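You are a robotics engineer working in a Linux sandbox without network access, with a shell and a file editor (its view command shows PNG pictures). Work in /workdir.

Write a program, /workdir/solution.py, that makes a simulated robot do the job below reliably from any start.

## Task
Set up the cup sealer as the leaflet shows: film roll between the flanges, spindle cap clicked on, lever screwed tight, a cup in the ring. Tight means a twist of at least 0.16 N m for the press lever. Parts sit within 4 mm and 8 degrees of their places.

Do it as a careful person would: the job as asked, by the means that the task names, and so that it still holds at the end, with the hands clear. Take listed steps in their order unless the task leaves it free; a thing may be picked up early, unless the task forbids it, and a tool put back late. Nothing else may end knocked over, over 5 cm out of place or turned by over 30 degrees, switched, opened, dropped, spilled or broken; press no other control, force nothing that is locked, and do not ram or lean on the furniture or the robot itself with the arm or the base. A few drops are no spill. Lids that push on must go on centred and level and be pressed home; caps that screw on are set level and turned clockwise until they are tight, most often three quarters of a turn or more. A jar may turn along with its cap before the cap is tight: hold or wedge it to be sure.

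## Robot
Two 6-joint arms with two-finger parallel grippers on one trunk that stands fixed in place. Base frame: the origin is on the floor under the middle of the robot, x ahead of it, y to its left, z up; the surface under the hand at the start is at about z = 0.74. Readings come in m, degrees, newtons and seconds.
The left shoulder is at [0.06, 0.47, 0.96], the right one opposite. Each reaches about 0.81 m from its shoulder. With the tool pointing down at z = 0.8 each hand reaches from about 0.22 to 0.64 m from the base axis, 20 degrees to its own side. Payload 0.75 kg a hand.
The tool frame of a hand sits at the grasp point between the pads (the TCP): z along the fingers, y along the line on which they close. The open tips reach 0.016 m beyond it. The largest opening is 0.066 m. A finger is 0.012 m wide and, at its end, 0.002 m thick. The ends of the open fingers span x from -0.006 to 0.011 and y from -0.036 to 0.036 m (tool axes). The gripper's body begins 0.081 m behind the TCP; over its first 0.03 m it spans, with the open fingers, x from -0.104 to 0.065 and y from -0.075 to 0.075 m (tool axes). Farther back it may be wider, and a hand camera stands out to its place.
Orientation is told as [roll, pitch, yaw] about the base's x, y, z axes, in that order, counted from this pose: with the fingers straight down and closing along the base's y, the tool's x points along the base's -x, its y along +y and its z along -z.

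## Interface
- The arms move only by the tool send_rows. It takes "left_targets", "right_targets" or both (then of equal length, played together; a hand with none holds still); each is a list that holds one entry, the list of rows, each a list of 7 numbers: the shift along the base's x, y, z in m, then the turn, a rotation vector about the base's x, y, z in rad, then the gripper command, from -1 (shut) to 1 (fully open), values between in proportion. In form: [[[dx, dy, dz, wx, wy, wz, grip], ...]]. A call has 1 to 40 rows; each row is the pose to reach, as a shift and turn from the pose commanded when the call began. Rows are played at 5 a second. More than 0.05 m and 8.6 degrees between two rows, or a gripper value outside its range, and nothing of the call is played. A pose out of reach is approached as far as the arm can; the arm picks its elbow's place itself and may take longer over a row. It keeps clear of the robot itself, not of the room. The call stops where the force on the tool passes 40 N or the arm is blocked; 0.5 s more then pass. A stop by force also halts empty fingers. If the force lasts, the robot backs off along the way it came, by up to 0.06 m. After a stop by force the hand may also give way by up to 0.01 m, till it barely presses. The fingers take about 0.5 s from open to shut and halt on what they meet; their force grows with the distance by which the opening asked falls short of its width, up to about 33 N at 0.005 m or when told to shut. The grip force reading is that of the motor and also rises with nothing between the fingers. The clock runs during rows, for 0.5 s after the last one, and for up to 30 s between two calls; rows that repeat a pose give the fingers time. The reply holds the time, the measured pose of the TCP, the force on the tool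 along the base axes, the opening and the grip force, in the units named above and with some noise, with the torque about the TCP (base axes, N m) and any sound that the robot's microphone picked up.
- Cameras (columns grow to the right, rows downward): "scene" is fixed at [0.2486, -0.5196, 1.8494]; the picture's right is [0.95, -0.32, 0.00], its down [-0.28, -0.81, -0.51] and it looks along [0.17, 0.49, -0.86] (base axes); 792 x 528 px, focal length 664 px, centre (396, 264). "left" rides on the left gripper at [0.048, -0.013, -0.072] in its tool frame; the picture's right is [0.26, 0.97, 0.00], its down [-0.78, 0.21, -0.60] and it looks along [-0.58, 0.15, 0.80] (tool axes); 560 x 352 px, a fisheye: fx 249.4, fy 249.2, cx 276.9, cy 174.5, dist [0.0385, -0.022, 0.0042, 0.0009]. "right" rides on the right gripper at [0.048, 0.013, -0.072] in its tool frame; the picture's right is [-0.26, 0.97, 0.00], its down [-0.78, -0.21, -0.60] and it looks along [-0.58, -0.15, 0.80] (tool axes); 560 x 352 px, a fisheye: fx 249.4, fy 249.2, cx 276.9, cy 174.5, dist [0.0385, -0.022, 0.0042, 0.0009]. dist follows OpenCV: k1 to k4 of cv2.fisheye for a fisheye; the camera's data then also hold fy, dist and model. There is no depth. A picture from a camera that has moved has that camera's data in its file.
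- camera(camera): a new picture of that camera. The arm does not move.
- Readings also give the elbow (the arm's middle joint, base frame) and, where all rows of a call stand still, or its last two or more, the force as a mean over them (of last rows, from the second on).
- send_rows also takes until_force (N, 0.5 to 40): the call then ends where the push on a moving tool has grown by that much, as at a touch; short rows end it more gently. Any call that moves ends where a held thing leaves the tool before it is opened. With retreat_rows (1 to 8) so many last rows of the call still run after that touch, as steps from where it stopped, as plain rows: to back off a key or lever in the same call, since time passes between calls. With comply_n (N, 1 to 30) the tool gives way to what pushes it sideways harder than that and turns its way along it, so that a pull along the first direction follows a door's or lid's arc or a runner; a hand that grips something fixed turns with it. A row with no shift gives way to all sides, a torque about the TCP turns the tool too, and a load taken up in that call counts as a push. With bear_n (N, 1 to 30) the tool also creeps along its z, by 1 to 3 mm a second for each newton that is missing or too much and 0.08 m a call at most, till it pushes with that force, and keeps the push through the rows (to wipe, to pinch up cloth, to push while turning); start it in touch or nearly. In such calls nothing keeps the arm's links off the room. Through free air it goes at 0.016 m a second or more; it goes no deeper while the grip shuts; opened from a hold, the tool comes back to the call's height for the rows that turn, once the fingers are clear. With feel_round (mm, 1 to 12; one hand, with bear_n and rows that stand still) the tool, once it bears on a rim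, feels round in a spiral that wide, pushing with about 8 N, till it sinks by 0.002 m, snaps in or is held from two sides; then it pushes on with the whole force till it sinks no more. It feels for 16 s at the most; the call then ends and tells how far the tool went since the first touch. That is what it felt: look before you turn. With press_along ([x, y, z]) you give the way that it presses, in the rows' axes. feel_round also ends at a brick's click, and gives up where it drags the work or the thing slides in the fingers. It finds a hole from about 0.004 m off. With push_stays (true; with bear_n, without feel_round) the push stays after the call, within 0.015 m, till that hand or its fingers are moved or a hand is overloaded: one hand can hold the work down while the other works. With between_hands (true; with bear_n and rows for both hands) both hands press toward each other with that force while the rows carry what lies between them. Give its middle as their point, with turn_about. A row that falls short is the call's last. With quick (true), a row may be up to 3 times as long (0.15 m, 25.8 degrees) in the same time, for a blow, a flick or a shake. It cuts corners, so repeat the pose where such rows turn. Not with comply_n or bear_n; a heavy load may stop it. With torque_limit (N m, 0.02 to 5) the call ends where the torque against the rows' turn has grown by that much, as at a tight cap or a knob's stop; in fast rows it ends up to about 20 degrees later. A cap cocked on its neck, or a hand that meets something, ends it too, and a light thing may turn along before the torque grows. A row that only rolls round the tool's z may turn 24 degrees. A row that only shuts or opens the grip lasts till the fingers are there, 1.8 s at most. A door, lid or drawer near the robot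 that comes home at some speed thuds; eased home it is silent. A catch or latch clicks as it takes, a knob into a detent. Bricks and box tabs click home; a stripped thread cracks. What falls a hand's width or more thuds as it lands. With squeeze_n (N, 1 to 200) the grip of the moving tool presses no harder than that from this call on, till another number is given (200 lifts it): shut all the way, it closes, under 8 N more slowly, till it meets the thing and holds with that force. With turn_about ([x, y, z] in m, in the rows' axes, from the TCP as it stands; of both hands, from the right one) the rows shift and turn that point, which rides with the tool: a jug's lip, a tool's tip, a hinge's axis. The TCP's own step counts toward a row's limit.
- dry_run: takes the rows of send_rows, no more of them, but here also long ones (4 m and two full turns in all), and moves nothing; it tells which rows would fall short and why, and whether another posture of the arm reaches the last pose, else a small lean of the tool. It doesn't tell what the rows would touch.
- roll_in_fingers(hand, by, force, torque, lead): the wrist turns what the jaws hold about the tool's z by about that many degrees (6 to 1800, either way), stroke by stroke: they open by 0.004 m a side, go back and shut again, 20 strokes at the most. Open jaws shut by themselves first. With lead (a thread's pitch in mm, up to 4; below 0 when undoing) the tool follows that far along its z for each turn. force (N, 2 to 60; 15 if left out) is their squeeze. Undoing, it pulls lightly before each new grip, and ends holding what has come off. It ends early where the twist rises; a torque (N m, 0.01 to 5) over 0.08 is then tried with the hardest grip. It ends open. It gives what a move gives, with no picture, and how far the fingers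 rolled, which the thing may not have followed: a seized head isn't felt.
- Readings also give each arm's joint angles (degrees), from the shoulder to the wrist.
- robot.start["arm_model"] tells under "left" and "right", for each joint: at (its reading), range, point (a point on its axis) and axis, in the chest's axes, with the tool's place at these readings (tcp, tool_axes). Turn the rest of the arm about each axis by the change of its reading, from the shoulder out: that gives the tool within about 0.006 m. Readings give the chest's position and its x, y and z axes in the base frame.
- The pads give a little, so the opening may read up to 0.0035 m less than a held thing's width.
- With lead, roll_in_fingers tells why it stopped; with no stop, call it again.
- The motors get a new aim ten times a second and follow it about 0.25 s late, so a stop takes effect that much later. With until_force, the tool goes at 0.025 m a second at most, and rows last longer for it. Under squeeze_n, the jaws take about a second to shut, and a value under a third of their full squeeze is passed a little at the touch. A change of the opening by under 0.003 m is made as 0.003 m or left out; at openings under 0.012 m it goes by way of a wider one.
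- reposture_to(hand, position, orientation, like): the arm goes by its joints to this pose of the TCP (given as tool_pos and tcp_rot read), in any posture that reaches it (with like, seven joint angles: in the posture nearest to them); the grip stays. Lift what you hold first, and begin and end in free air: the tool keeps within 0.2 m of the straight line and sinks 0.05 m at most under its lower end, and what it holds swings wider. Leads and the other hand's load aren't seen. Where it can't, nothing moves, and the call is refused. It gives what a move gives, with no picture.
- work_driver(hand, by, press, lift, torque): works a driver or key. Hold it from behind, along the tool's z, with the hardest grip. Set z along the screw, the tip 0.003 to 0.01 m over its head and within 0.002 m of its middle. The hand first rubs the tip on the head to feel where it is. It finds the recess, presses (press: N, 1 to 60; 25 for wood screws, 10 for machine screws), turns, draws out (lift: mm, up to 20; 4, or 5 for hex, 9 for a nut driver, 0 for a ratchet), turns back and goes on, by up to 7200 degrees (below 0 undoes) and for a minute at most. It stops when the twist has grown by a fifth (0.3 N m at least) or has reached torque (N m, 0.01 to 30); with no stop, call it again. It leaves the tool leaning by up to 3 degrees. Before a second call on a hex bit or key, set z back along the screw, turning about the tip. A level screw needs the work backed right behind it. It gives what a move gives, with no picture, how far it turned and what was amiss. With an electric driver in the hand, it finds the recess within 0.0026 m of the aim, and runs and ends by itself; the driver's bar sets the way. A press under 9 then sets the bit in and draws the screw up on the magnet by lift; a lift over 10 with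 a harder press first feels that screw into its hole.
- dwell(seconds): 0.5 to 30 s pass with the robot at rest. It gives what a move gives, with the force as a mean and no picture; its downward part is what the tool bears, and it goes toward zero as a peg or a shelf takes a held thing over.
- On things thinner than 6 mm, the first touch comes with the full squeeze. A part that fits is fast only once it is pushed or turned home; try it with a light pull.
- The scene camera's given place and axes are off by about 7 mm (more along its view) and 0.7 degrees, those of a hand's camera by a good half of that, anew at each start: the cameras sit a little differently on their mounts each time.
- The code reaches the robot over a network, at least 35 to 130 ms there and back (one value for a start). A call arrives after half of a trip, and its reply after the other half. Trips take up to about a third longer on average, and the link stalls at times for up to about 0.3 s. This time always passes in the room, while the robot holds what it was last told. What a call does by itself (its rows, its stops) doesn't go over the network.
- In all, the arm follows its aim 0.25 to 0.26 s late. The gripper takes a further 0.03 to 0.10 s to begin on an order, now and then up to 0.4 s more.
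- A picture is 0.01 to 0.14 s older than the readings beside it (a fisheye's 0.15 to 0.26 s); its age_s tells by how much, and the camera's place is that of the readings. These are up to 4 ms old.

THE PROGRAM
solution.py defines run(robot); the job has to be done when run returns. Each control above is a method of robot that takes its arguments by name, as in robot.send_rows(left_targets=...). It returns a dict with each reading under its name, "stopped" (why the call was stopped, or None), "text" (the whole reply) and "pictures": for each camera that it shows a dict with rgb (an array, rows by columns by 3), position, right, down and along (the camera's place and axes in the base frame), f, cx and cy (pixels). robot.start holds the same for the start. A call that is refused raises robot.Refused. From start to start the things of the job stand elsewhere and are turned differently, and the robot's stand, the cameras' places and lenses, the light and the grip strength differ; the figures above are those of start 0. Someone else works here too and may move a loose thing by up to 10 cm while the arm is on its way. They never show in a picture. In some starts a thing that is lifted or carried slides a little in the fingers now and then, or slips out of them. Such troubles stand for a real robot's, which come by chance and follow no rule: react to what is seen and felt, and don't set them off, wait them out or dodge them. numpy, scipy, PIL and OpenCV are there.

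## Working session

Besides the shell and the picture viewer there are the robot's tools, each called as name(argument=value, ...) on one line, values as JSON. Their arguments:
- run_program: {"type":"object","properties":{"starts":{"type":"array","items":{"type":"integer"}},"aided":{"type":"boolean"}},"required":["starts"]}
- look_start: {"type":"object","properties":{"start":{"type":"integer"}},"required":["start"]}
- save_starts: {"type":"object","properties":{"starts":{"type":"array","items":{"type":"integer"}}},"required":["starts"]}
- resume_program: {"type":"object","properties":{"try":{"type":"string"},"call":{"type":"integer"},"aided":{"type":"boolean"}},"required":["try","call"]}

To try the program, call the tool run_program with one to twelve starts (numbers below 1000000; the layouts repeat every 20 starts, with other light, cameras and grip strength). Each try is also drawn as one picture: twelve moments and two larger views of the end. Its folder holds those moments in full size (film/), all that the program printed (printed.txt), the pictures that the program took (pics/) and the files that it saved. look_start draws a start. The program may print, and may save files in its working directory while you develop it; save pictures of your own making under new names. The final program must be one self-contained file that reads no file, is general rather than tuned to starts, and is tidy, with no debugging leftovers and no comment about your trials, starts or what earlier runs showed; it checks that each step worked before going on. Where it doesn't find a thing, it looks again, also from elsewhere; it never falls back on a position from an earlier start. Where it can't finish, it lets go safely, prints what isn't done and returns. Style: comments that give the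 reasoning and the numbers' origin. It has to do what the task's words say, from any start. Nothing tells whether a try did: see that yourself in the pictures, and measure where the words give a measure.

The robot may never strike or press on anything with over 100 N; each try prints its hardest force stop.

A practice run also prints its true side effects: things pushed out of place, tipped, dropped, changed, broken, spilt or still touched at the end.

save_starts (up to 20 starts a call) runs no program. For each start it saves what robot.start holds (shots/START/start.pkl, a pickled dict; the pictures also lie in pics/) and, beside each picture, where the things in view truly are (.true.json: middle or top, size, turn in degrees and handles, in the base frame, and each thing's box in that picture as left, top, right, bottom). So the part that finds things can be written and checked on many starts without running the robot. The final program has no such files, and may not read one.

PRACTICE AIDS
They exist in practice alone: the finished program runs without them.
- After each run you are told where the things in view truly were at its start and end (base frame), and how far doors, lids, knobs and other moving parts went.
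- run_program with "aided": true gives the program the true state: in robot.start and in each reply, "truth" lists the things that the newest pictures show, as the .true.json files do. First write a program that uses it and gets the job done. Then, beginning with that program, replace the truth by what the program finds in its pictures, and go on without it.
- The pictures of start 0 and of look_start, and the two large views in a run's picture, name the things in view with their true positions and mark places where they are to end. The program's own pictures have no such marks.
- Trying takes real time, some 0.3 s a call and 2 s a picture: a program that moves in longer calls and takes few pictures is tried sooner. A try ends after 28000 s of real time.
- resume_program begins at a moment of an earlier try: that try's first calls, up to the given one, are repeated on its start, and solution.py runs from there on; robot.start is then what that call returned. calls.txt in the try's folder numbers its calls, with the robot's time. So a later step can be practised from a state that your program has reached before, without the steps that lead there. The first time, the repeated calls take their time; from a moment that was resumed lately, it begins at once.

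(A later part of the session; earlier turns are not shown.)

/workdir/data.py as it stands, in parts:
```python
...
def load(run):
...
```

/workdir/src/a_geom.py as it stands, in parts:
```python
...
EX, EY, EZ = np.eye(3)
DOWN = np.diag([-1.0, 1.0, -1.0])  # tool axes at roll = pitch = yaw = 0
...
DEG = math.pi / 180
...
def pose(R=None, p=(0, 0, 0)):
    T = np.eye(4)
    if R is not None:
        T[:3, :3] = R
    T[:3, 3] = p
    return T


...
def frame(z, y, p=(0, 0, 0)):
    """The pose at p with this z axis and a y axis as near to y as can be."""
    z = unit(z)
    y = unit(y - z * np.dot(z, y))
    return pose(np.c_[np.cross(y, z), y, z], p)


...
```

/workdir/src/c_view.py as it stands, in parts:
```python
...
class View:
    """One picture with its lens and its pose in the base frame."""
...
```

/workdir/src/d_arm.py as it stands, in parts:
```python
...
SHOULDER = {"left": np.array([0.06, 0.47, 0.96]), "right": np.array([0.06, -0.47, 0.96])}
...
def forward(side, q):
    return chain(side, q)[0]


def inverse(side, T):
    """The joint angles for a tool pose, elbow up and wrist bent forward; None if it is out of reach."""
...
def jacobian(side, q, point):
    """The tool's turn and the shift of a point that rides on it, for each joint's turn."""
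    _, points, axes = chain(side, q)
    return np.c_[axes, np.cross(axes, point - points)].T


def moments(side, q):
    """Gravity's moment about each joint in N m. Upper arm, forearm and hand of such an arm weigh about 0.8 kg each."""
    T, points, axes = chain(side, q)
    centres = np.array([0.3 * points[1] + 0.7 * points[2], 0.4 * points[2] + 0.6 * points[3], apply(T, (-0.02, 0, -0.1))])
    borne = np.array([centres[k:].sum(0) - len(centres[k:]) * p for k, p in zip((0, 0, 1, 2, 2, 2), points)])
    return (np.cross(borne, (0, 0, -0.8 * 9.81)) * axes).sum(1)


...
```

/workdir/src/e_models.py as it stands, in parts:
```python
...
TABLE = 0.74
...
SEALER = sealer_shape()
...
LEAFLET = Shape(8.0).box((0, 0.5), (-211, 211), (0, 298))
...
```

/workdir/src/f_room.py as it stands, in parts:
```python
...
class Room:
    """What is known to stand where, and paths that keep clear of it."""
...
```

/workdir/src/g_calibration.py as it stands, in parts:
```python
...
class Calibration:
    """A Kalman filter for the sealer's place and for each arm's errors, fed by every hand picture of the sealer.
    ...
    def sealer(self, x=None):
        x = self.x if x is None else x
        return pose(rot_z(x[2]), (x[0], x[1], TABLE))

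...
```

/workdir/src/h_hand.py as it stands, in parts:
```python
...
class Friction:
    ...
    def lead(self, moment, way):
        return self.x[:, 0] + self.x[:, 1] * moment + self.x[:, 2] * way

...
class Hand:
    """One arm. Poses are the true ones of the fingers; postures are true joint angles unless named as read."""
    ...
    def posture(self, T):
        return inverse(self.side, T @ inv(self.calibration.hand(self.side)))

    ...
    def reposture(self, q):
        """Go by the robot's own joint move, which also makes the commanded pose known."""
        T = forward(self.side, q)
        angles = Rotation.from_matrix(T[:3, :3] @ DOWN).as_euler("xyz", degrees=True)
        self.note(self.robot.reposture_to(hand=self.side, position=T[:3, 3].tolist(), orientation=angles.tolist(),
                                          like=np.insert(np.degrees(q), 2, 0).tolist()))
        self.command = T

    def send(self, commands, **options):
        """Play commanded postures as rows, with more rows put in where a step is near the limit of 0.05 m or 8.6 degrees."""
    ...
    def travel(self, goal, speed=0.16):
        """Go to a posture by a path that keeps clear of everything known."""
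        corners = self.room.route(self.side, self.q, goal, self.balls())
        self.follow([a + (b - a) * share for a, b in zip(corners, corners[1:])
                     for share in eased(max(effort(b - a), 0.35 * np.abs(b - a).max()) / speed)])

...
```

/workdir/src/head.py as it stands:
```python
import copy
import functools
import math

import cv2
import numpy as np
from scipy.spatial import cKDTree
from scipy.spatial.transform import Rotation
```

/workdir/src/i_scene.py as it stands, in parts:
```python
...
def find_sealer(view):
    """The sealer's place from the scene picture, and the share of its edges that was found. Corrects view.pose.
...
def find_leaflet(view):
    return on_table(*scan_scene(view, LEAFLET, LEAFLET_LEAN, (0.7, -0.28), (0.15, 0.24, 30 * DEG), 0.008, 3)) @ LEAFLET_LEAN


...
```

```bash
cd /workdir && cat src/f_room.py src/g_calibration.py src/h_hand.py src/i_scene.py
```

```text
# ---------------------------------------------------------------- keeping clear

class Trouble(Exception):
    """A step that went wrong; the message says how."""


class Room:
    """What is known to stand where, and paths that keep clear of it."""

    def __init__(self):
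        self.things = {"furniture": (FURNITURE, np.eye(4))}
        self.floor = TABLE  # nothing may go below this height

    def gaps(self, side, Q, balls, ignore=()):
        """For each posture, the least distance between the things and the forearm or the balls that ride on the tool."""
        T, elbows = forward_many(side, np.atleast_2d(Q))
        wrists = T[:, :3, 3] - HAND * T[:, :3, 2]
        forearm = elbows[:, None] + (wrists - elbows)[:, None] * np.linspace(0.25, 0.85, 5)[:, None]
        centres = np.concatenate([balls[:, :3] @ T[:, :3, :3].transpose(0, 2, 1) + T[:, None, :3, 3], forearm], axis=1)
        radii = np.r_[balls[:, 3], [0.04] * 5]
        return (self.distance(centres.reshape(-1, 3), ignore).reshape(len(T), -1) - radii).min(1)

    def distance(self, points, ignore=()):
        """The distance of points from the things, as far as it is under 0.08 m."""
        nearest = np.minimum(points[:, 2] - self.floor, 0.08)
        for name, (shape, T) in self.things.items():
            if name not in ignore:
                local = apply(inv(T), points)
                k = np.flatnonzero(np.maximum(shape.bounds[0] - local, local - shape.bounds[1]).max(1) < nearest.clip(0))
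                if len(k):
                    nearest[k] = np.minimum(nearest[k], shape.distance(local[k]))
        return nearest

    def hidden(self, eye, points, ignore=()):
        hidden = np.zeros(len(points), bool)
        for name, (shape, T) in self.things.items():
            if name not in ignore:
                hidden |= shape.hides(apply(inv(T), eye), apply(inv(T), points))
        return hidden

    def route(self, side, start, goal, balls, margin=0.025):
        """Postures from start to goal, joined by straight lines in joint space that keep the margin.

        Near an end that is itself closer to something, the path only has to draw away from it."""
        ends = np.array([start, goal])
        end_gaps, end_tools = self.gaps(side, ends, balls), forward_many(side, ends)[0][:, :3, 3]

        def free(a, b):
            Q = np.linspace(a, b, int(effort(b - a) / 0.015) + 3)
            away = np.linalg.norm(forward_many(side, Q)[0][:, None, :3, 3] - end_tools, axis=2)
            return bool(np.all(self.gaps(side, Q, balls) > np.minimum(margin, (end_gaps - 0.002 + 0.2 * away).min(1))))

        if free(start, goal):
            return ends
        lots = np.random.default_rng(1)
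        vias = (start + (goal - start) * lots.choice([0, 0.25, 0.5, 0.75, 1], (400, 1))
                + lots.normal((0, -0.5, 0, 0, 0, 0), 1, (400, 6)) * lots.uniform(0.05, 0.6, (400, 1)))
        vias = vias[(slack(vias) > 0) & (self.gaps(side, vias, balls) > margin)]
        firsts, lasts = [], []
        for via in sorted(vias, key=lambda v: effort(v - start) + effort(goal - v))[:120]:
            first, last = free(start, via), free(via, goal)
            if first and last:
                return np.array([start, via, goal])
            firsts += [via] * first
            lasts += [via] * last
        for a in firsts[:12]:
            for b in lasts[:12]:
                if free(a, b):
                    return np.array([start, a, b, goal])
        raise Trouble("no free path for the %s arm" % side)


def effort(change):
    """Roughly how far, in m, the hand travels for a change of posture."""
    return np.linalg.norm(change * (0.6, 0.6, 0.45, 0.2, 0.25, 0.15), axis=-1)


# ---------------------------------------------------------------- where the hands truly are

class Calibration:
    """A Kalman filter for the sealer's place and for each arm's errors, fed by every hand picture of the sealer.

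    The readings of an arm are off by a constant angle at each joint and by a bend that grows with gravity's
    moment. A small offset of the hand takes up what the fit of the camera to the fingers leaves over."""

    ARM_DOUBT = np.r_[np.array([0.6, 0.6, 0.6, 2.2, 2.2, 2.2]) * DEG,  # joint offsets
                      np.array([0.01, 0.06, 0.1, 0.4, 0.4, 0.4]) * DEG,  # bend per N m
                      [0.4 * DEG] * 3, [1 * MM] * 3]  # the hand's offset
    LEFT_OVER = np.array([0.15 * DEG] * 3 + [0.7 * MM] * 3)  # what this model misses in a single picture
    PLACE = {"left": slice(3, 21), "right": slice(21, 39)}

    def __init__(self, x, y, yaw):
        self.x = np.r_[x, y, yaw, np.zeros(36)]
        self.P = np.diag(np.r_[20 * MM, 20 * MM, 1.5 * DEG, self.ARM_DOUBT, self.ARM_DOUBT] ** 2)

    def sealer(self, x=None):
        x = self.x if x is None else x
        return pose(rot_z(x[2]), (x[0], x[1], TABLE))

    def errors(self, side, q, x=None):
        """True joint angles less read ones."""
        own = (self.x if x is None else x)[self.PLACE[side]]
        return own[:6] + own[6:12] * moments(side, q)

    def hand(self, side, x=None):
        return twist((self.x if x is None else x)[self.PLACE[side]][12:])

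    def tool(self, side, q, x=None):
        return forward(side, q + self.errors(side, q, x)) @ self.hand(side, x)

    def _expect(self, side, q, mount, x):
        """The sealer's pose in the camera's frame, and its derivatives by the state."""
        def seen(x):
            return inv(self.tool(side, q, x) @ mount) @ self.sealer(x)

        M = seen(x)
        J, back = np.zeros((6, len(x))), inv(M)
        for i in [0, 1, 2, *range(len(x))[self.PLACE[side]]]:
            J[:, i] = _small_twist(seen(x + 1e-6 * np.eye(len(x))[i]) @ back) / 1e-6
        return M, J

    def learn(self, side, q, mount, view):
        """Fit the sealer in a picture, learn from it, and set the view's pose and doubt as against the sealer."""
        M, J = self._expect(side, q, mount, self.x)
        spread = np.linalg.cholesky(J @ self.P @ J.T + np.diag(self.LEFT_OVER ** 2))
        view.pose, view.doubt = self.tool(side, q) @ mount, np.zeros((6, 6))
        fit = track([view], SEALER, view.pose, spread, M, ("sealer",))
        view.fit = fit if fit.support > 40 and fit.share > 0.4 and norm(fit.x) < 7 else None
        if view.fit is None:
            view.doubt = spread
            return
        seen = inv(view.pose) @ fit.pose
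        # The picture's own evidence, with the prior taken out again, as information about a twist of the fitted pose.
        whiten = np.linalg.inv(spread)
        information, pull = whiten.T @ (np.linalg.inv(fit.covariance) - np.eye(6)) @ whiten, whiten.T @ fit.x
        soften = np.linalg.inv(np.eye(6) + information * self.LEFT_OVER ** 2)
        information, pull = soften @ information, soften @ pull
        x, prior = self.x, np.linalg.inv(self.P)
        for _ in range(3):
            M, J = self._expect(side, q, mount, x)
            total = prior + J.T @ information @ J
            x = x + np.linalg.solve(total, J.T @ (information @ untwist(seen @ inv(M)) + pull) - prior @ (x - self.x))
        self.x, self.P = x, np.linalg.inv(total)
        view.pose, view.doubt = self.sealer() @ inv(seen), spread @ np.linalg.cholesky(fit.covariance)


def fit_mount(side, view, opening):
    """The camera's pose in the frame of the open fingers; the task gives its doubt as 4 mm and 0.4 degrees."""
    spread = np.diag([0.4 * DEG] * 3 + [3 * MM, 3 * MM, 4.5 * MM])
    fit = track([view], finger_shape(opening), view.pose, spread, inv(MOUNT[side]))
    return inv(fit.pose) @ view.pose, fit.share


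# ---------------------------------------------------------------- moving a hand

OPEN = 0.066


class Friction:
    """How far each joint's command must lead for the joint to move: a sag, plus a dead band in the way it goes.

    Per joint, a Kalman filter learns (sag, sag per N m of gravity, dead band) from where each move ends."""

    def __init__(self):
        self.x = np.array([[0, 0, 0, 0, 0, 0], [0, -0.13, -0.1, -0.25, -0.13, -0.04],
                           [0.16, 0.9, 0.42, 0.15, 0.28, 0.2]]).T * DEG
        doubt = np.array([[0.1, 0.3, 0.2, 0.15, 0.15, 0.15], [0.001, 0.04, 0.05, 0.2, 0.2, 0.2],
                          [0.05, 0.15, 0.1, 0.06, 0.08, 0.08]]).T * DEG
        self.P = doubt[:, :, None] ** 2 * np.eye(3)

    def lead(self, moment, way):
        return self.x[:, 0] + self.x[:, 1] * moment + self.x[:, 2] * way

    def doubt(self, angles):
        self.P[:, 0, 0] += np.square(angles)

    def learn(self, moment, way, lead):
        miss = lead - self.lead(moment, way)
        for j in np.flatnonzero(np.abs(way) > 0.99):
            h = np.array([1, moment[j], way[j]])
            # Friction differs by about 0.1 degrees from move to move; a miss far beyond that is more likely a touch.
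            total = h @ self.P[j] @ h + (0.1 * DEG) ** 2
            total *= max(1.0, abs(miss[j]) / (3 * math.sqrt(total)))
            gain = self.P[j] @ h / total
            self.x[j] += gain * miss[j]
            self.P[j] -= np.outer(gain, gain) * total


class Hand:
    """One arm. Poses are the true ones of the fingers; postures are true joint angles unless named as read."""

    def __init__(self, robot, side, room, calibration):
        self.robot, self.side, self.room, self.calibration = robot, side, room, calibration
        self.friction = Friction()
        self.mount, self.wood = MOUNT[side], None
        self.grip = OPEN  # the opening asked for
        self.held = None  # the part in the fingers
        self.command = None  # the pose last commanded, to which rows are relative
        self.note(robot.start)

    # -- readings

    def note(self, reply):
        side = self.side
        self.reply = reply
        self.opening = reply[side + "_opening"]
        self.force = np.array(reply[side + "_ft_force"], float)
        turn = Rotation.from_euler("xyz", reply[side + "_tcp_rot"], degrees=True).as_matrix() @ DOWN
        self.read = np.radians(reply[side + "_joint angles"])[[0, 1, 3, 4, 5, 6]]
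        self._sharpen(pose(turn, reply[side + "_tool_pos"]), 0.05 * DEG, 0.035 * DEG)

    def _sharpen(self, T, turn_doubt, joint_doubt):
        """Joint angles come rounded to 0.1 degrees, or 1 mm at the hand; a read pose gives them more finely."""
        F = forward(self.side, self.read)
        weights = 1 / np.array([turn_doubt] * 3 + [0.1 * MM] * 3)
        J = jacobian(self.side, self.read, F[:3, 3]) * weights[:, None]
        miss = np.r_[rot_vector(T[:3, :3] @ F[:3, :3].T), T[:3, 3] - F[:3, 3]] * weights
        self.read = self.read + np.linalg.solve(J.T @ J + np.eye(6) / joint_doubt ** 2, J.T @ miss)

    @property
    def q(self):
        return self.read + self.calibration.errors(self.side, self.read)

    @property
    def tool(self):
        return self.calibration.tool(self.side, self.read)

    def posture(self, T):
        return inverse(self.side, T @ inv(self.calibration.hand(self.side)))

    def balls(self, opening=None):
        balls = hand_balls(self.side, self.opening if opening is None else opening)
        if self.held is None:
            return balls
        own = self.held.shape.balls
        return np.r_[balls, np.c_[apply(self.held.in_hand, own[:, :3]), own[:, 3]]]

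    def look(self):
        view = View(self.robot.camera(camera=self.side)["pictures"][self.side])
        self._sharpen(view.given @ inv(MOUNT[self.side]), 0.02 * DEG, 0.1 * DEG)
        return self.study(view)

    def study(self, view):
        """Tell a picture what is in its way, and find its true pose from the sealer in it."""
        view.usable &= ~finger_mask(view, self.mount, self.opening)
        view.blockers, view.wood = dict(self.room.things), self.wood
        if self.held is not None:
            view.blockers[self.held.name] = (self.held.shape, self.tool @ self.held.in_hand)
        self.calibration.learn(self.side, self.read, self.mount, view)
        view.blockers["sealer"] = self.room.things["sealer"] = (SEALER, self.calibration.sealer())
        return view

    # -- motion

    def reposture(self, q):
        """Go by the robot's own joint move, which also makes the commanded pose known."""
        T = forward(self.side, q)
        angles = Rotation.from_matrix(T[:3, :3] @ DOWN).as_euler("xyz", degrees=True)
        self.note(self.robot.reposture_to(hand=self.side, position=T[:3, 3].tolist(), orientation=angles.tolist(),
                                          like=np.insert(np.degrees(q), 2, 0).tolist()))
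        self.command = T

    def send(self, commands, **options):
        """Play commanded postures as rows, with more rows put in where a step is near the limit of 0.05 m or 8.6 degrees."""
        poses, last = [], self.command
        for T in forward_many(self.side, np.array(commands))[0]:
            distance, angle = apart(last, T)
            count = int(max(distance / 0.047, angle / (8 * DEG))) + 1
            poses += [between(last, T, (k + 1) / count) for k in range(count)]
            last = T
        for first in range(0, len(poses), 40):
            batch = poses[first:first + 40]
            rows = [[*(T[:3, 3] - self.command[:3, 3]).tolist(), *rot_vector(T[:3, :3] @ self.command[:3, :3].T).tolist(),
                     min(1.0, self.grip / OPEN * 2 - 1)] for T in batch]
            self.note(self.robot.send_rows(**{self.side + "_targets": [rows]}, **options))
            self.command = batch[-1]
            if self.reply["stopped"]:
                return self.reply["stopped"]
        return None

    def follow(self, path, touching=False, **options):
        """Follow postures, one a row, leading each joint by its friction; at the end the lead is taken back."""
        errors = np.array([self.calibration.errors(self.side, q) for q in path])
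        path = np.array(path) - errors
        # Under 0.01 degrees a row, a joint's creep inside its dead band keeps up with less than the full lead.
        ways = np.clip(np.diff(np.r_[[self.read], path], axis=0) / (0.01 * DEG), -1, 1)
        commands = [q + self.friction.lead(moments(self.side, q), way) for q, way in zip(path, ways)]
        moment = moments(self.side, path[-1])
        self.friction.doubt(0.02 * DEG + 0.15 * DEG * min(1.0, effort(path[-1] - self.read) / 0.3))
        stopped = self.send(commands + [commands[-1]] * 2 + [path[-1] + self.friction.lead(moment, 0)], **options)
        if stopped:
            raise Trouble("the %s arm was stopped: %s" % (self.side, stopped))
        if not touching:
            self.friction.learn(moment, ways[-1], commands[-1] - self.read)

    def travel(self, goal, speed=0.16):
        """Go to a posture by a path that keeps clear of everything known."""
        corners = self.room.route(self.side, self.q, goal, self.balls())
        self.follow([a + (b - a) * share for a, b in zip(corners, corners[1:])
                     for share in eased(max(effort(b - a), 0.35 * np.abs(b - a).max()) / speed)])

    def line(self, T, speed=0.06, start=None, touching=False, **options):
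        """Go to a pose in a straight line, from where the hand is or from start."""
        start = self.tool if start is None else start
        distance, angle = apart(start, T)
        path = [self.posture(between(start, T, share)) for share in eased(max(distance, 0.15 * angle) / speed)]
        if any(q is None or slack(q) < -6 * DEG for q in path):
            raise Trouble("a straight move of the %s hand leaves its reach" % self.side)
        self.follow(path, touching, **options)

    def settle(self, T, point=(0, 0, 0), tolerance=1.0 * MM, along=None, tries=6):
        """Bring a point of the tool frame to where pose T has it, by the readings; errors along a given axis count little.

        A joint lands about 0.1 degrees off its aim, so the last millimetre is left to as few joints as will do."""
        goal = apply(T, point)
        weights = np.eye(6) * ([0.03] * 3 + [1] * 3)  # a degree weighs like half a millimetre
        if along is not None:
            weights[3:, 3:] -= 0.8 * np.outer(along, along)
        for attempt in range(tries + 1):
            tool, q = self.tool, self.q
            miss = weights @ np.r_[rot_vector(T[:3, :3] @ tool[:3, :3].T), goal - apply(tool, point)]
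            if norm(miss) < tolerance or attempt == tries:
                break
            J = weights @ jacobian(self.side, q, apply(tool, point))
            options = []
            for use in grid(*[(False, True)] * 6)[1:]:
                step = np.zeros(6)
                step[use] = np.linalg.solve(J[:, use].T @ J[:, use] + 1e-5 * np.eye(use.sum()), J[:, use].T @ miss)
                options.append((norm(miss - J @ step) ** 2 + np.square(J[:, use] * 0.09 * DEG).sum(), step))
            step = min(options, key=lambda option: option[0])[1]
            self.follow([q + step * share for share in eased(effort(step) / 0.03)])
        return norm(miss)

    def set_grip(self, opening, rows=3, **options):
        """Move the fingers only, with the arm's command in the middle of its dead bands, so that it pushes nowhere."""
        self.grip = opening
        self.send([self.read + self.friction.lead(moments(self.side, self.read), 0)] * rows, **options)


def eased(seconds):
    """The shares of a move, one for each row of 0.2 s, starting and ending gently."""
    count = max(1, math.ceil(seconds / 0.2))
    speeds = np.minimum(np.minimum(np.arange(count + min(count - 1, 2)), np.arange(count + min(count - 1, 2))[::-1]) + 1, 3)
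    return np.cumsum(speeds) / speeds.sum()


def viewpoints(hand, target, ways, distances, through=(), pixel_way=(0, -0.15, 1)):
    """Postures from which the hand's camera sees a point, unhindered, above the fingertips; the nearest first."""
    found = []
    centring = pose(rot(swing(unit(pixel_way), EZ))) @ inv(hand.mount)
    for rank, way in enumerate(ways):
        for distance in distances:
            eye = target - unit(way) * distance
            if hand.room.hidden(eye, np.array([target]), through)[0]:
                continue
            for roll in np.arange(0, 360, 15) * DEG:
                q = hand.posture(frame(way, np.array([0.3, 1, 0.1]), eye) @ pose(rot_z(roll)) @ centring)
                if q is not None and slack(q) > 3 * DEG:
                    found.append((effort(q - hand.q) + 0.15 * rank + 0.1 * abs(q[3]), q))
    Q = np.array([q for _, q in sorted(found, key=lambda item: item[0])]).reshape(-1, 6)
    return Q[hand.room.gaps(hand.side, Q, hand.balls()) > 0.025] if len(Q) else Q


# ---------------------------------------------------------------- finding the sealer

def on_table(x, y, yaw):
    return pose(rot_z(yaw), (x, y, TABLE))


def scan_scene(view, shape, rest, middle, spans, step, blur):
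    """The place on the table (x, y, yaw) within these spans at which the scene picture bears out a large shape best."""
    places = grid(np.arange(-spans[0], spans[0], step), np.arange(-spans[1], spans[1], step), [0])
    moves, found = shifts(places), []
    for yaw in np.arange(-spans[2], spans[2], 2.5 * DEG):
        scores = Outline(view, shape, on_table(*middle, yaw) @ rest).scores(moves, blur)
        found.append((scores.max(), *(places[scores.argmax(), :2] + middle), yaw))
    return np.array(max(found)[1:])


def find_sealer(view):
    """The sealer's place from the scene picture, and the share of its edges that was found. Corrects view.pose.

    It has to stand where both arms reach it, facing the robot."""
    place = scan_scene(view, SEALER, np.eye(4), (0.47, 0.05), (0.12, 0.18, 25 * DEG), 0.006, 2)
    doubt = np.array([0.01, 0.01, 0.05] + [0.4 * DEG] * 3 + [0.005, 0.005, 0.01])
    fit = Fit([view], SEALER, lambda z: view.given @ inv(view.given @ twist((z * doubt)[3:]))
              @ on_table(*(place + (z * doubt)[:3])), np.zeros(9), (5, 3, 2, 2))
    view.pose = view.given @ twist((fit.x * doubt)[3:])
    return place + (fit.x * doubt)[:3], fit.share


def find_leaflet(view):
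    return on_table(*scan_scene(view, LEAFLET, LEAFLET_LEAN, (0.7, -0.28), (0.15, 0.24, 30 * DEG), 0.008, 3)) @ LEAFLET_LEAN


def refit_leaflet(views, T):
    """The scene picture leaves the leaflet up to 2 cm off; the hands' pictures do better."""
    middle = shift(T[:3, 3])
    spread = np.diag([0.1 * DEG, 0.5 * DEG, 1.5 * DEG, 12 * MM, 12 * MM, 1.5 * MM])
    fit = track(views, LEAFLET, middle, spread, inv(middle) @ T, ("leaflet",))
    return fit.pose if fit.support > 60 and fit.share > 0.4 else T
```

```bash
cd /workdir && cat src/j_parts.py src/k_kit.py src/exp6.py src/exp7.py dev.py data.py build.sh mont.py
```

```text
# ---------------------------------------------------------------- the parts and how they are found

# Colours as ranges of log green, log red/green and log blue/green, each less that of the table's wood in the
# same camera, which takes out the exposure and the colour cast.
COLOURS = {
    "orange": ((-1.6, 0.35, -1.8), (0.3, 1.0, -0.15)),
    "red": ((-1.8, 0.45, -0.1), (0.0, 1.6, 0.45)),
    "blue": ((-1.3, -0.9, 0.42), (0.3, -0.25, 1.2)),
    "teal": ((-0.5, -0.8, 0.0), (0.8, -0.22, 0.35)),
    "film": ((-0.1, -0.8, 0.05), (1.5, -0.06, 0.35)),
    "grey": ((-0.65, -0.2, 0.09), (1.5, -0.06, 0.36)),
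    "black": ((-4.0, -0.28, 0.08), (-0.45, -0.01, 0.5)),
    "brown": ((-0.9, 0.06, -0.45), (0.3, 0.3, -0.06)),
    "wood": ((-1.5, -0.05, -0.45), (0.5, 0.3, 0.08)),
}


def tones(view):
    r, g, b = cv2.split(np.log(cv2.GaussianBlur(view.rgb.astype(np.float32), (0, 0), 0.7) + 6))
    return cv2.merge([g, r - g, b - g])


def wood_tone(views):
    """The table's tone in the views of one camera."""
    points = grid(np.arange(0.27, 0.8, 0.02), np.arange(-0.55, 0.6, 0.02), [TABLE + MM])
    samples = []
    for view in views:
        pixels, seen = view.sees(points, margin=0)
        samples.append(view.lookup(tones(view), pixels[seen]))
    return np.median(np.concatenate(samples), axis=0)


def colour_masks(view):
    if view.masks is None:
        relative = tones(view) - view.wood.astype(np.float32)
        view.masks = {name: cv2.inRange(relative, *bounds) > 0 for name, bounds in COLOURS.items()}
    return view.masks


def round_about(radius, z, count=12):
    a = np.arange(count) * 2 * math.pi / count
    return np.c_[radius * np.cos(a), radius * np.sin(a), np.full(count, z)]


def on_axis(low, high, count=10):
    return np.c_[np.zeros((count, 2)), np.linspace(low, high, count)]


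def lying(height, rise=0.0):
    """A round part on its side with its z along the table's x, rising by an angle."""
    return pose(rot_y((90 - rise) * DEG), (0, 0, height * MM))


def standing(height=0.0, upside_down=False):
    return pose(rot_x(math.pi * upside_down), (0, 0, height * MM))


class Part:
    """A thing to be found: its shape, where it has which colour, and the ways in which it can lie on the table."""

    def __init__(self, name, shape, paint, lies, is_round=True, glints=False):
        self.name, self.shape, self.lies, self.is_round, self.glints = name, shape, lies, is_round, glints
        self.paint = {colour: np.array(points, float) * MM for colour, points in paint.items()}
        self.pose = None
        self.in_hand = None

    @property
    def middle(self):
        return apply(self.pose, np.mean(self.shape.bounds, axis=0))

    def colour_share(self, views, T):
        """How much of the part's first colour shows where it would be at this pose."""
        colour, points = next(iter(self.paint.items()))
        hits = np.concatenate([view.lookup(colour_masks(view)[colour], pixels[seen])
                               for view in views for pixels, seen in [view.sees(apply(T, points), (self.name,))]])
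        return (hits.sum() + 0.5) / (len(hits) + 1)

    def fit(self, views, T, shift_doubt, turn_doubt, height_doubt=1.5 * MM, tilt_doubt=1 * DEG):
        """Fit the part about a pose in which it rests on something."""
        middle = shift(apply(T, np.mean(self.shape.bounds, axis=0)))
        spread = np.diag([tilt_doubt, tilt_doubt, turn_doubt, shift_doubt, shift_doubt, height_doubt])
        if self.is_round:
            spread[:3] -= np.outer(T[:3, 2], T[:3, 2]) @ spread[:3]
        fit = track([v.hues() for v in views] if self.glints else views, self.shape, middle, spread, inv(middle) @ T, (self.name,))
        fit.colour = self.colour_share(views, fit.pose)
        # True places reach a share of 0.5 to 0.8 and a colour of 0.7 or more.
        fit.believable = fit.support > 30 and fit.share > 0.42 and fit.colour > 0.5
        return fit


class Finder:
    """Searches views for parts. Their colours, laid on level planes and averaged over the views, propose places;
    a fit of the edges decides."""

    STEP = 0.004

    def __init__(self, views, low=(0.2, -0.72), high=(0.9, 0.72)):
        self.views, self.layers = views, {}
        self.xs, self.ys = (np.arange(a, b, self.STEP) for a, b in zip(low, high))
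        self.open = [self._open(view) for view in views]

    @staticmethod
    def _open(view):
        """Where a view shows the table, or what stands on it, rather than the sealer or the leaflet."""
        pixels = grid(np.arange(1, view.height, 4), np.arange(1, view.width, 4))[:, ::-1]
        rays = view.rays(pixels) @ view.pose[:3, :3].T
        points = view.pose[:3, 3] + rays * ((TABLE + MM - view.pose[2, 3]) / np.minimum(rays[:, 2:], -0.05))
        loose = [name for name in view.blockers if name not in ("sealer", "leaflet", "furniture")]
        seen = view.sees(points, loose, 0)[1] & (rays[:, 2] < -0.05)
        seen = cv2.erode(seen.reshape(-1, len(range(1, view.width, 4))).astype(np.uint8), np.ones((3, 3), np.uint8))
        return cv2.resize(seen, (view.width, view.height), interpolation=cv2.INTER_NEAREST) > 0

    def layer(self, height, colour):
        """For each point of a level plane, the share of the views that show this colour there."""
        level = int(round(height / 0.008))
        if level not in self.layers:
            points = grid(self.xs, self.ys, [TABLE + level * 0.008]).astype(np.float32).reshape(len(self.xs), -1, 3)
            self.layers[level] = {"at": []}
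            for view, is_open in zip(self.views, self.open):
                local = apply(inv(view.pose), points)
                pixels = view.project(local).astype(np.float32)
                weight = cv2.remap(is_open.astype(np.float32), pixels, None, cv2.INTER_NEAREST)
                weight *= (local[..., 2] > 0) * view.focal[0] / np.linalg.norm(local, axis=2) / 700
                self.layers[level]["at"].append((view, pixels, weight))
        layer = self.layers[level]
        if colour not in layer:
            total = sum(weight * cv2.remap(colour_masks(view)[colour].astype(np.float32), pixels, None, cv2.INTER_LINEAR)
                        for view, pixels, weight in layer["at"])
            layer[colour] = np.pad(total / (sum(weight for _, _, weight in layer["at"]) + 0.3), 60)
        return layer[colour]

    def proposals(self, part, count):
        """The poses at which the part's colours are there and end where the part ends, the best first."""
        found, size = [], (len(self.xs), len(self.ys))
        for lie in part.lies:
            terms, plane = [], grid(*[np.arange(-0.22, 0.22, 0.005)] * 2, [0])
            gap = np.min([part.shape.distance(apply(inv(lie), plane + (0, 0, z))) for z in np.arange(0, 0.21, 0.008)], axis=0)
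            rim = plane[(gap > 0.007) & (gap < 0.012)]
            for (colour, points), weight in zip(part.paint.items(), (1,) if len(part.paint) == 1 else (0.7, 0.3)):
                points = apply(lie, points)
                halo = rim[cKDTree(points[:, :2]).query(rim[:, :2])[0] < 0.05] + (0, 0, points[:, 2].mean())
                halo = halo[::len(halo) // 24 + 1]
                terms += [(colour, points, weight / len(points)), (colour, halo, -0.5 * weight / len(halo)),
                          ("wood", halo, 0.3 * weight / len(halo))]
            spins = [0.0] if part.is_round and abs(lie[2, 2]) > 0.99 else np.arange(0, 360, 6) * DEG
            scores = np.zeros((len(spins), *size), np.float32)
            for score, spin in zip(scores, spins):
                for colour, points, weight in terms:
                    for x, y, z in points @ rot_z(spin).T:
                        i, j = 60 + int(round(x / self.STEP)), 60 + int(round(y / self.STEP))
                        score += weight * self.layer(z, colour)[i:i + size[0], j:j + size[1]]
            for _ in range(count):
                k, i, j = np.unravel_index(scores.argmax(), scores.shape)
                found.append((float(scores[k, i, j]), on_table(self.xs[i], self.ys[j], spins[k]) @ lie))
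                similar = np.abs(wrap(np.array(spins) - spins[k])) < 35 * DEG
                scores[similar, max(i - 5, 0):i + 6, max(j - 5, 0):j + 6] = -1
        return sorted(found, key=lambda item: -item[0])[:count]

    def best_views(self, part, T, count=4):
        sizes = [Outline(view, part.shape, T, (part.name,)).weights.sum() for view in self.views]
        return [self.views[k] for k in np.argsort(sizes)[::-1][:count]]

    def find(self, part, others=(), count=8):
        """The best fit of the part that doesn't lie inside one of the other parts, or None."""
        fits = []
        for score, T in self.proposals(part, count):
            if score > 0.3:
                fit = part.fit(self.best_views(part, T), T, 4 * MM, 4 * DEG, 2 * MM, 1.5 * DEG)
                fit.rating = fit.share + 0.3 * fit.colour + 0.3 * score
                points = apply(fit.pose, np.concatenate(list(part.paint.values())))
                if fit.believable and all(np.mean(o.shape.distance(apply(inv(o.pose), points)) < 3 * MM) < 0.3 for o in others):
                    fits.append(fit)
        return max(fits, key=lambda f: f.rating, default=None)
def make_parts():
    """The parts. The first way of lying is the one on its rest, the others are those after a fall."""
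    def flange(name):
        return Part(name, FLANGE, {"orange": np.r_[round_about(34, 2, 16), round_about(15, 13, 6)]},
                    [lying(47.7, -2), standing(), standing(20, True)])

    return [
        flange("inner flange"), flange("outer flange"),
        Part("film roll", ROLL, {"film": np.r_[on_axis(-58, 58) + (0, 16, 0), on_axis(-58, 58) - (0, 16, 0)],
                                 "teal": on_axis(-15, 25, 4)}, [lying(36), lying(28.5)]),
        Part("cap", CAP, {"black": np.r_[round_about(10, 6, 6), round_about(10, 20, 6)]}, [lying(28), lying(19)]),
        Part("winder", WINDER, {"blue": np.r_[on_axis(-72, 72, 12), round_about(8, -100, 6)]}, [lying(26), lying(11, -2.3)]),
        Part("lever", LEVER, {"red": on_axis(135, 192, 6), "grey": on_axis(52, 120, 6)}, [lying(7, 3), standing(4)], glints=True),
        Part("cup", CUP, {"grey": np.r_[round_about(46, 104, 16), on_axis(5, 95, 5), round_about(25, 50, 8)]}, [standing()]),
        Part("ring", RING, {"grey": round_about(50.5, 20, 24)}, [standing()]),
        Part("pan", PAN, {"grey": np.r_[grid((-38, -13, 13, 38), (-42, -14, 14, 42), [5]), grid([-51], (-16, 0, 16), [31])]},
             [standing()], is_round=False),
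        Part("roller", ROLLER, {"grey": on_axis(-85, 85, 16)}, [lying(26), lying(8)], glints=True),
        Part("block", BLOCK, {"brown": grid((-27, -9, 9, 27), (-27, -9, 9, 27), [48])}, [standing()], is_round=False)]

import pickle
def run(robot):
    log=[]; truth={}
    def note(rep):
        for t in rep.get('truth') or []:
            truth[(t['name'],tuple(t['centre']))]=t
    note(robot.start)
    V=View(robot.start['pictures']['scene']); place,share=find_sealer(V); room=Room(); cal=Calibration(*place)
    room.things['sealer']=(SEALER,cal.sealer()); room.things['leaflet']=(LEAFLET,find_leaflet(V))
    hands=[Hand(robot,s,room,cal) for s in ('right','left')]
    for h in hands:
        v=View(robot.start['pictures'][h.side]); h.mount,sh=fit_mount(h.side,v,h.opening); h.study(v)
    park={s:inverse(s,pose(DOWN,(0.28,SHOULDER[s][1],1.15))) for s in SENSE}
    for h in hands: h.reposture(park[h.side])
    out=[]
    def shot(h,tag):
        rep=robot.camera(camera=h.side); note(rep); v=View(rep['pictures'][h.side])
        h._sharpen(v.given @ inv(MOUNT[h.side]), 0.02 * DEG, 0.1 * DEG)
        h.study(v); f=v.fit
        out.append('-' if f is None else '%.2f'%f.share)
        log.append(dict(tag=tag,side=h.side,pic=rep['pictures'][h.side],pose=v.pose,sealer=v.sealer,read=h.read.copy(),opening=h.opening,mount=h.mount))
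    def go(h,Q,tag):
        for q in Q[:3]:
            try:
                h.travel(q); shot(h,tag); return
            except Trouble as e: print(e)
        out.append('X')
    room.floor=TABLE+0.21
    for h in hands:
        s=-SENSE[h.side]; S=cal.sealer(); used=[]
        for tg,way in (((-.03,0,.18),(.5,-s*.6,-.6)),((.03,s*.06,.2),(0.1,-s*.7,-.7)),((-.08,0,.15),(.4,-s*.8,-.5))):
            Q=viewpoints(h,apply(S,tg),[way],[.3,.36],('sealer',))
            if used and len(Q): Q=Q[np.argsort([-min(norm(q-u) for u in used) for q in Q])]
            go(h,Q,'cal'); used.append(h.q)
        y0=S[1,3]
        for x,y in ((.34,.2),(.52,.22),(.68,.22),(.66,.42),(.5,.42),(.34,.4)):
            go(h,viewpoints(h,np.array([x,y0+s*y,TABLE+.01]),[(0,0,-1),(.25,0,-1),(.5,0,-1)],[.34,.38]),'survey')
        h.travel(park[h.side])
    sc=robot.camera(camera='scene'); note(sc)
    print(' '.join(out),cal.x[:3].round(3))
    pickle.dump(dict(log=log,truth=list(truth.values()),cal=cal.x,P=cal.P,scene=sc['pictures']['scene'],leaflet=room.things['leaflet'][1]),open('log.pkl','wb'))

import pickle
def run(robot):
    V=View(robot.start['pictures']['scene']); place,share=find_sealer(V); room=Room(); cal=Calibration(*place)
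    room.things['sealer']=(SEALER,cal.sealer()); room.things['leaflet']=(LEAFLET,find_leaflet(V))
    hands=[Hand(robot,s,room,cal) for s in ('right','left')]
    for h in hands:
        v=View(robot.start['pictures'][h.side]); h.mount,sh=fit_mount(h.side,v,h.opening); h.study(v)
    for h in hands: h.reposture(inverse(h.side,pose(DOWN,(0.28,SHOULDER[h.side][1],1.15))))
    h=hands[0]; room.floor=TABLE+0.12; S=cal.sealer()
    for tg,way in (((-.03,0,.18),(.5,.6,-.6)),((.03,-.06,.2),(0.1,.7,-.7)),((-.08,0,.15),(.4,.8,-.5))):
        h.travel(viewpoints(h,apply(cal.sealer(),tg),[way],[.3,.36],('sealer',))[0]); h.look()
    S=cal.sealer(); L=[]; tag=['']
    send=h.send
    def logged(commands,**o):
        q0=h.read.copy(); t0=h.reply['time']; r=send(commands,**o)
        L.append(dict(tag=tag[0],cmds=np.array(commands),q0=q0,q=h.read.copy(),t0=t0,t=h.reply['time'],F=h.force,M=np.array(h.reply['right_wrist_torque']),stop=r)); return r
    h.send=logged
    az,pt=45*DEG,35*DEG; z=np.array([math.cos(az)*math.cos(pt),math.sin(az)*math.cos(pt),-math.sin(pt)])
    T0=S@frame(z,np.cross(EZ,z),(.11,-.18,.31)); h.grip=0; h.travel(h.posture(T0)); print((h.q/DEG).round())
    rng=np.random.default_rng(0)
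    for i in range(10):
        T=shift(rng.uniform(-.012,.012,3))@T0; tag[0]='line'; h.line(T,.03); out=[norm(h.tool[:3,3]-T[:3,3])]
        tag[0]='settle'
        for k in range(4): h.settle(T,tolerance=.0003,tries=1); out.append(norm(h.tool[:3,3]-T[:3,3]))
        print((np.array(out)*1000).round(1))
    # single joint staircases
    tag[0]='stairs'
    for j,amp in ((0,.06),(1,.25),(2,.12),(3,.08),(4,.1)):
        c=h.read+h.friction.lead(moments('right',h.read),0)
        for k in list(range(1,7))+list(range(5,-7,-1))+list(range(-5,1)):
            d=np.zeros(6); d[j]=k*amp*DEG; h.send([c+d]*2)
    # push on the side wall
    T1=S@frame(z,np.cross(EZ,z),(.10,-.125,.2)); tag[0]='go'; h.travel(h.posture(T1))
    T2=shift((0,.032,0))@T1; tag[0]='touch'; h.line(T2,.015,touching=True); q0=h.read.copy()
    print('touch at',(apply(inv(S)@h.tool,(0.003,0,.016))*1000).round(1),h.force)
    kp=np.array([43,120,230,15,40,10.]); tag[0]='push'
    for F in (0,2,4,7,10,14,18,22,26,30,20,10,4,0):
        q=h.read; J=jacobian('right',q,apply(forward('right',q),(0.003,0,.016)))
        c=q0+h.friction.lead(moments('right',q),0)+J[3:].T@(0,F,0)/kp
        last=L[-1]['cmds'][-1]; r=h.send([last+(c-last)*s for s in (.25,.5,.75,1,1,1)])
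        print(F,h.force,(apply(inv(S)@h.tool,(0.003,0,.016))*1000).round(1),((c-h.read)/DEG).round(1),r)
        if r: break
    pickle.dump(L,open('L.pkl','wb'))
    tag[0]='back'; h.line(T1,.05)
    print((h.tool[:3,3]-T1[:3,3])*1000)
# dev helpers: loads src modules into this namespace
import pickle,json,sys,os,time,glob
for f in ['head']+sorted(os.path.basename(p)[:-3] for p in glob.glob('/workdir/src/[a-z]_*.py')):
    exec(compile(open(f'/workdir/src/{f}.py').read(),f'/workdir/src/{f}.py','exec'))
from PIL import Image, ImageDraw
from mont import mont
np.set_printoptions(precision=4,suppress=True,linewidth=170)
def overlay(view,items,scale=2,crop=None,flip=True,ignore=()):
    im=cv2.resize(view.rgb,None,fx=scale,fy=scale,interpolation=cv2.INTER_CUBIC).copy()
    cols=[(0,255,0),(255,0,255),(0,255,255),(255,255,0),(255,60,60),(80,120,255)]
    allp=[]
    for i,(shape,M) in enumerate(items):
        o=Outline(view,shape,M,ignore); allp.append(o.pixels)
        for p in o.pixels:
            q=(p+.5)*scale-.5
            cv2.circle(im,(int(q[0]*16),int(q[1]*16)),12,cols[i%6],-1,cv2.LINE_AA,4)
    I=Image.fromarray(im)
    if crop=='auto':
        p=np.concatenate(allp)
        if len(p): c=(p.min(0)+p.max(0))/2; w=max((p.max(0)-p.min(0)).max()/2+12,30); crop=(c[0]-w,c[1]-w,c[0]+w,c[1]+w)
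        else: crop=None
    if crop is not None: I=I.crop([int(c*scale) for c in crop])
    return I.rotate(180) if flip and view.dist is not None else I
from dev import *
def run_of(s): return '%s_start%d'%('008' if s in(0,2) else '009' if s<11 else '010',s)
def load(run):
    D=pickle.load(open(f'runs/{run}/log.pkl','rb')); V=[]
    cal=Calibration(0,0,0); cal.x=D['cal']; cal.P=D['P']; S=cal.sealer(); room=Room(); room.things['sealer']=(SEALER,S); room.things['leaflet']=(LEAFLET,D['leaflet'])
    for l in D['log']:
        v=View(l['pic']); v.usable&=~finger_mask(v,l['mount'],l['opening']); v.tag=l['tag']; v.side=l['side']
        v.pose=cal.tool(l['side'],l['read'])@l['mount']; v.blockers=dict(room.things); v.doubt=np.diag(cal.LEFT_OVER); V.append(v)
    L=refit_leaflet([v for v in V if v.side=='right'],D['leaflet']); D['dl']=apart(L,D['leaflet']); D['leaflet']=L; room.things['leaflet']=(LEAFLET,L)
    for v in V: v.blockers['leaflet']=(LEAFLET,L)
    for side in SENSE:
        vs=[v for v in V if v.side==side]; w=wood_tone(vs)
        for v in vs: v.wood=w
    return D,V,cal,room

def find_all(V):
    F=Finder(V); parts=make_parts(); found=[]
    for p in parts:
        f=F.find(p,found,12 if 'flange' in p.name else 8); p.f=f
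        if f is None: continue
        p.pose=f.pose; found.append(p)
        for v in V: v.blockers[p.name]=(p.shape,p.pose)
    return parts
#!/bin/bash
# build.sh [extra files]: solution.py = modules + extras
cd /workdir; cat src/head.py src/[a-z]_*.py "$@" > solution.py; python3 -m py_compile solution.py
import sys
from PIL import Image, ImageDraw
def mont(files, out, cols, scale=1.0, labels=None):
    ims=[Image.open(f).convert('RGB') if isinstance(f,str) else f for f in files]
    w=int(max(i.width for i in ims)*scale); h=int(max(i.height for i in ims)*scale)
    rows=(len(ims)+cols-1)//cols
    M=Image.new('RGB',(w*cols,h*rows))
    for k,i in enumerate(ims):
        i=i.resize((int(i.width*scale),int(i.height*scale)),Image.LANCZOS)
        ImageDraw.Draw(i).text((3,3),str(labels[k] if labels else k),fill=(255,255,0))
        M.paste(i,(k%cols*w,k//cols*h))
    M.save(out)
if __name__=='__main__':
    mont(sys.argv[4:],sys.argv[1],int(sys.argv[2]),float(sys.argv[3]),[f.split('/')[-1] for f in sys.argv[4:]])
```

View /workdir/start0/pics/000_scene.png

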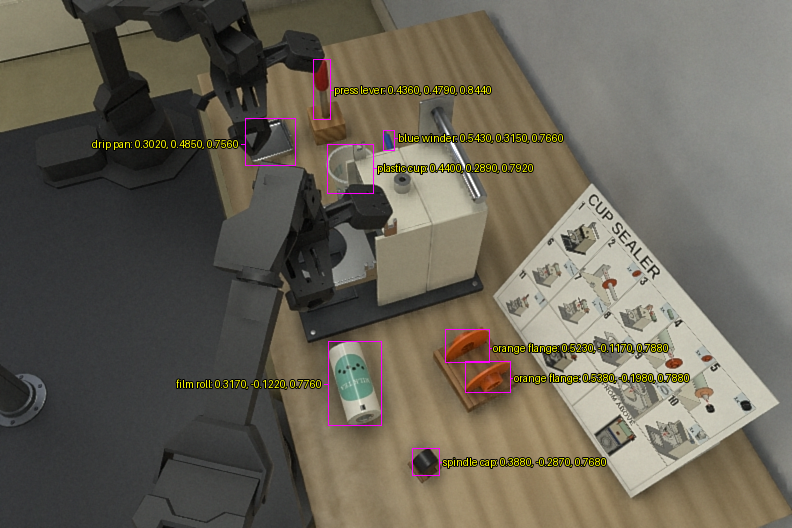

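```bash
cd /workdir && export OMP_NUM_THREADS=1 OPENBLAS_NUM_THREADS=1 && cat > t.py <<'E'
from dev import *
L=pickle.load(open('runs/011_start0/L.pkl','rb'))
np.set_printoptions(precision=2,suppress=True,linewidth=200)
S=[l for l in L if l['tag']=='stairs']
for j in range(5):
    ss=S[24*j:24*j+24]
    c0=ss[-1]['cmds'][-1][j]
    print('joint',j+1)
    print(' cmd',np.array([(l['cmds'][-1][j]-c0)/DEG for l in ss]))
    print(' q  ',np.array([(l['q'][j]-ss[0]['q0'][j])/DEG for l in ss]))
    print(' dt',ss[3]['t']-ss[3]['t0'])
for l in L:
    if l['tag'] in('touch','push'):
        q=l['q']; T=forward('right',q); J=jacobian('right',q,T[:3,3])
        tau=J[3:].T@l['F']+J[:3].T@l['M']
        print(l['tag'],l['F'],l['M'],'tau',tau,'dq',(l['cmds'][-1]-q)/DEG)
E
python3 t.py
```

```text
joint 1
 cmd [ 0.06  0.12  0.18  0.24  0.3   0.36  0.3   0.24  0.18  0.12  0.06  0.   -0.06 -0.12 -0.18 -0.24 -0.3  -0.36 -0.3  -0.24 -0.18 -0.12 -0.06  0.  ]
 q   [ 0.    0.07  0.16  0.21  0.22  0.23  0.22  0.23  0.21  0.17  0.19  0.18  0.16 -0.01 -0.01 -0.18 -0.19 -0.18 -0.19 -0.18 -0.19 -0.19 -0.18 -0.11]
 dt 1.0
joint 2
 cmd [ 0.25  0.5   0.75  1.    1.25  1.5   1.25  1.    0.75  0.5   0.25  0.   -0.25 -0.5  -0.75 -1.   -1.25 -1.5  -1.25 -1.   -0.75 -0.5  -0.25  0.  ]
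 q   [-0.01 -0.02 -0.01 -0.    0.1   0.47  0.52  0.54  0.55  0.52  0.5   0.49  0.47  0.44  0.34  0.11 -0.01 -0.31 -0.35 -0.33 -0.36 -0.36 -0.37 -0.37]
 dt 1.0
joint 3
 cmd [ 0.12  0.24  0.36  0.48  0.6   0.72  0.6   0.48  0.36  0.24  0.12  0.   -0.12 -0.24 -0.36 -0.48 -0.6  -0.72 -0.6  -0.48 -0.36 -0.24 -0.12  0.  ]
 q   [ 0.    0.    0.01  0.4   0.44  0.45  0.51  0.51  0.48  0.43  0.41  0.41  0.26  0.06 -0.06 -0.1  -0.08 -0.15 -0.16 -0.18 -0.2  -0.21 -0.2   0.03]
 dt 0.9000000000000057
joint 4
 cmd [ 0.08  0.16  0.24  0.32  0.4   0.48  0.4   0.32  0.24  0.16  0.08  0.   -0.08 -0.16 -0.24 -0.32 -0.4  -0.48 -0.4  -0.32 -0.24 -0.16 -0.08  0.  ]
 q   [ 0.02  0.02  0.02  0.02  0.02  0.02 -0.11 -0.1  -0.1  -0.1  -0.1  -0.1   0.02  0.02 -0.29 -0.29 -0.3  -0.3  -0.3  -0.3  -0.3  -0.37 -0.37 -0.37]
 dt 1.0
joint 5
 cmd [ 0.1  0.2  0.3  0.4  0.5  0.6  0.5  0.4  0.3  0.2  0.1  0.  -0.1 -0.2 -0.3 -0.4 -0.5 -0.6 -0.5 -0.4 -0.3 -0.2 -0.1  0. ]
 q   [-0.    0.09  0.09  0.06  0.06  0.07  0.08  0.1   0.1   0.17  0.18  0.39  0.17  0.17  0.17 -0.11 -0.13 -0.17 -0.19 -0.21 -0.22 -0.22 -0.22 -0.22]
 dt 0.9000000000000057
touch [-0.5 -2.4 -0.5] [0.01 0.01 0.03] tau [-0.87  0.37  0.68 -0.06  0.34 -0.01] dq [ 0.22 -1.5  -0.24 -0.01 -0.5   0.1 ]
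push [ 0.1  0.6 -0.6] [-0.02 -0.01  0.  ] tau [ 0.24  0.4   0.16 -0.    0.04 -0.02] dq [-0.01 -1.63 -0.2  -1.02 -0.26  0.99]
push [ 5.4 -2.3 -0.5] [-0.2   0.05 -0.09] tau [-3.76  0.48 -0.07 -0.34  0.11 -0.04] dq [ 1.23 -1.64 -0.28 -0.31 -0.54  0.33]
push [  6.4 -10.   -1.3] [0.66 0.47 1.14] tau [-6.66  0.77  1.02 -0.21  0.47  0.01] dq [ 2.39 -1.64 -0.39  1.59 -0.66 -1.24]
push [  5.6 -16.8  -4. ] [ 0.03 -0.1  -0.18] tau [-10.82   2.73   3.46  -0.72   1.81   0.06] dq [ 4.35 -1.71 -0.45  1.49 -1.15 -1.11]
push [  7.1 -21.3  -0.1] [-0.26  0.03 -0.26] tau [-13.75   0.44   2.5   -1.     1.77   0.01] dq [ 6.31 -1.77 -0.65  1.42 -1.37 -1.08]
push [-0.3 -0.5  0.1] [-0.06  0.05 -0.02] tau [-0.11  0.02  0.16 -0.    0.13  0.  ] dq [ 8.94 -1.75 -0.85  2.59 -1.92 -1.51]
```

```bash
cd /workdir && export OMP_NUM_THREADS=1 OPENBLAS_NUM_THREADS=1 && cat > src/exp8.py <<'E'

import pickle
def run(robot):
    V=View(robot.start['pictures']['scene']); place,share=find_sealer(V); room=Room(); cal=Calibration(*place)
    room.things['sealer']=(SEALER,cal.sealer()); room.things['leaflet']=(LEAFLET,find_leaflet(V))
    hands=[Hand(robot,s,room,cal) for s in ('right','left')]
    for h in hands: h.reposture(inverse(h.side,pose(DOWN,(0.28,SHOULDER[h.side][1],1.15))))
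    h=hands[0]; room.floor=TABLE+0.12; S=cal.sealer(); L=[]
    az,pt=45*DEG,45*DEG; z=np.array([math.cos(az)*math.cos(pt),math.sin(az)*math.cos(pt),-math.sin(pt)])
    T0=S@frame(z,np.cross(EZ,z),(.05,-.22,.27)); h.grip=0; h.travel(h.posture(T0)); print((h.q/DEG).round())
    for dither in (0,1):
      for j,amp in ((0,.04),(2,.08),(4,.08),(1,.16)):
        c=h.read+h.friction.lead(moments('right',h.read),0)
        e=np.zeros(6); 
        if dither: e[1 if j!=1 else 2]=(.45 if j!=1 else .35)*DEG
        for k in list(range(1,13))+list(range(11,-13,-1))+list(range(-11,1)):
            d=np.zeros(6); d[j]=k*amp*DEG; h.send([c+d+e*(1 if k%2 else -1),c+d])
            L.append((dither,j,c+d,h.read.copy(),np.array(h.reply['right_tool_pos']),np.array(h.reply['right_tcp_rot']),np.array(h.reply['right_joint angles']),h.force,h.reply['right_wrist_torque']))
    pickle.dump(L,open('L.pkl','wb'))
    print(h.reply['text'])
E
./build.sh src/exp8.py
```

```text
(no output)
```

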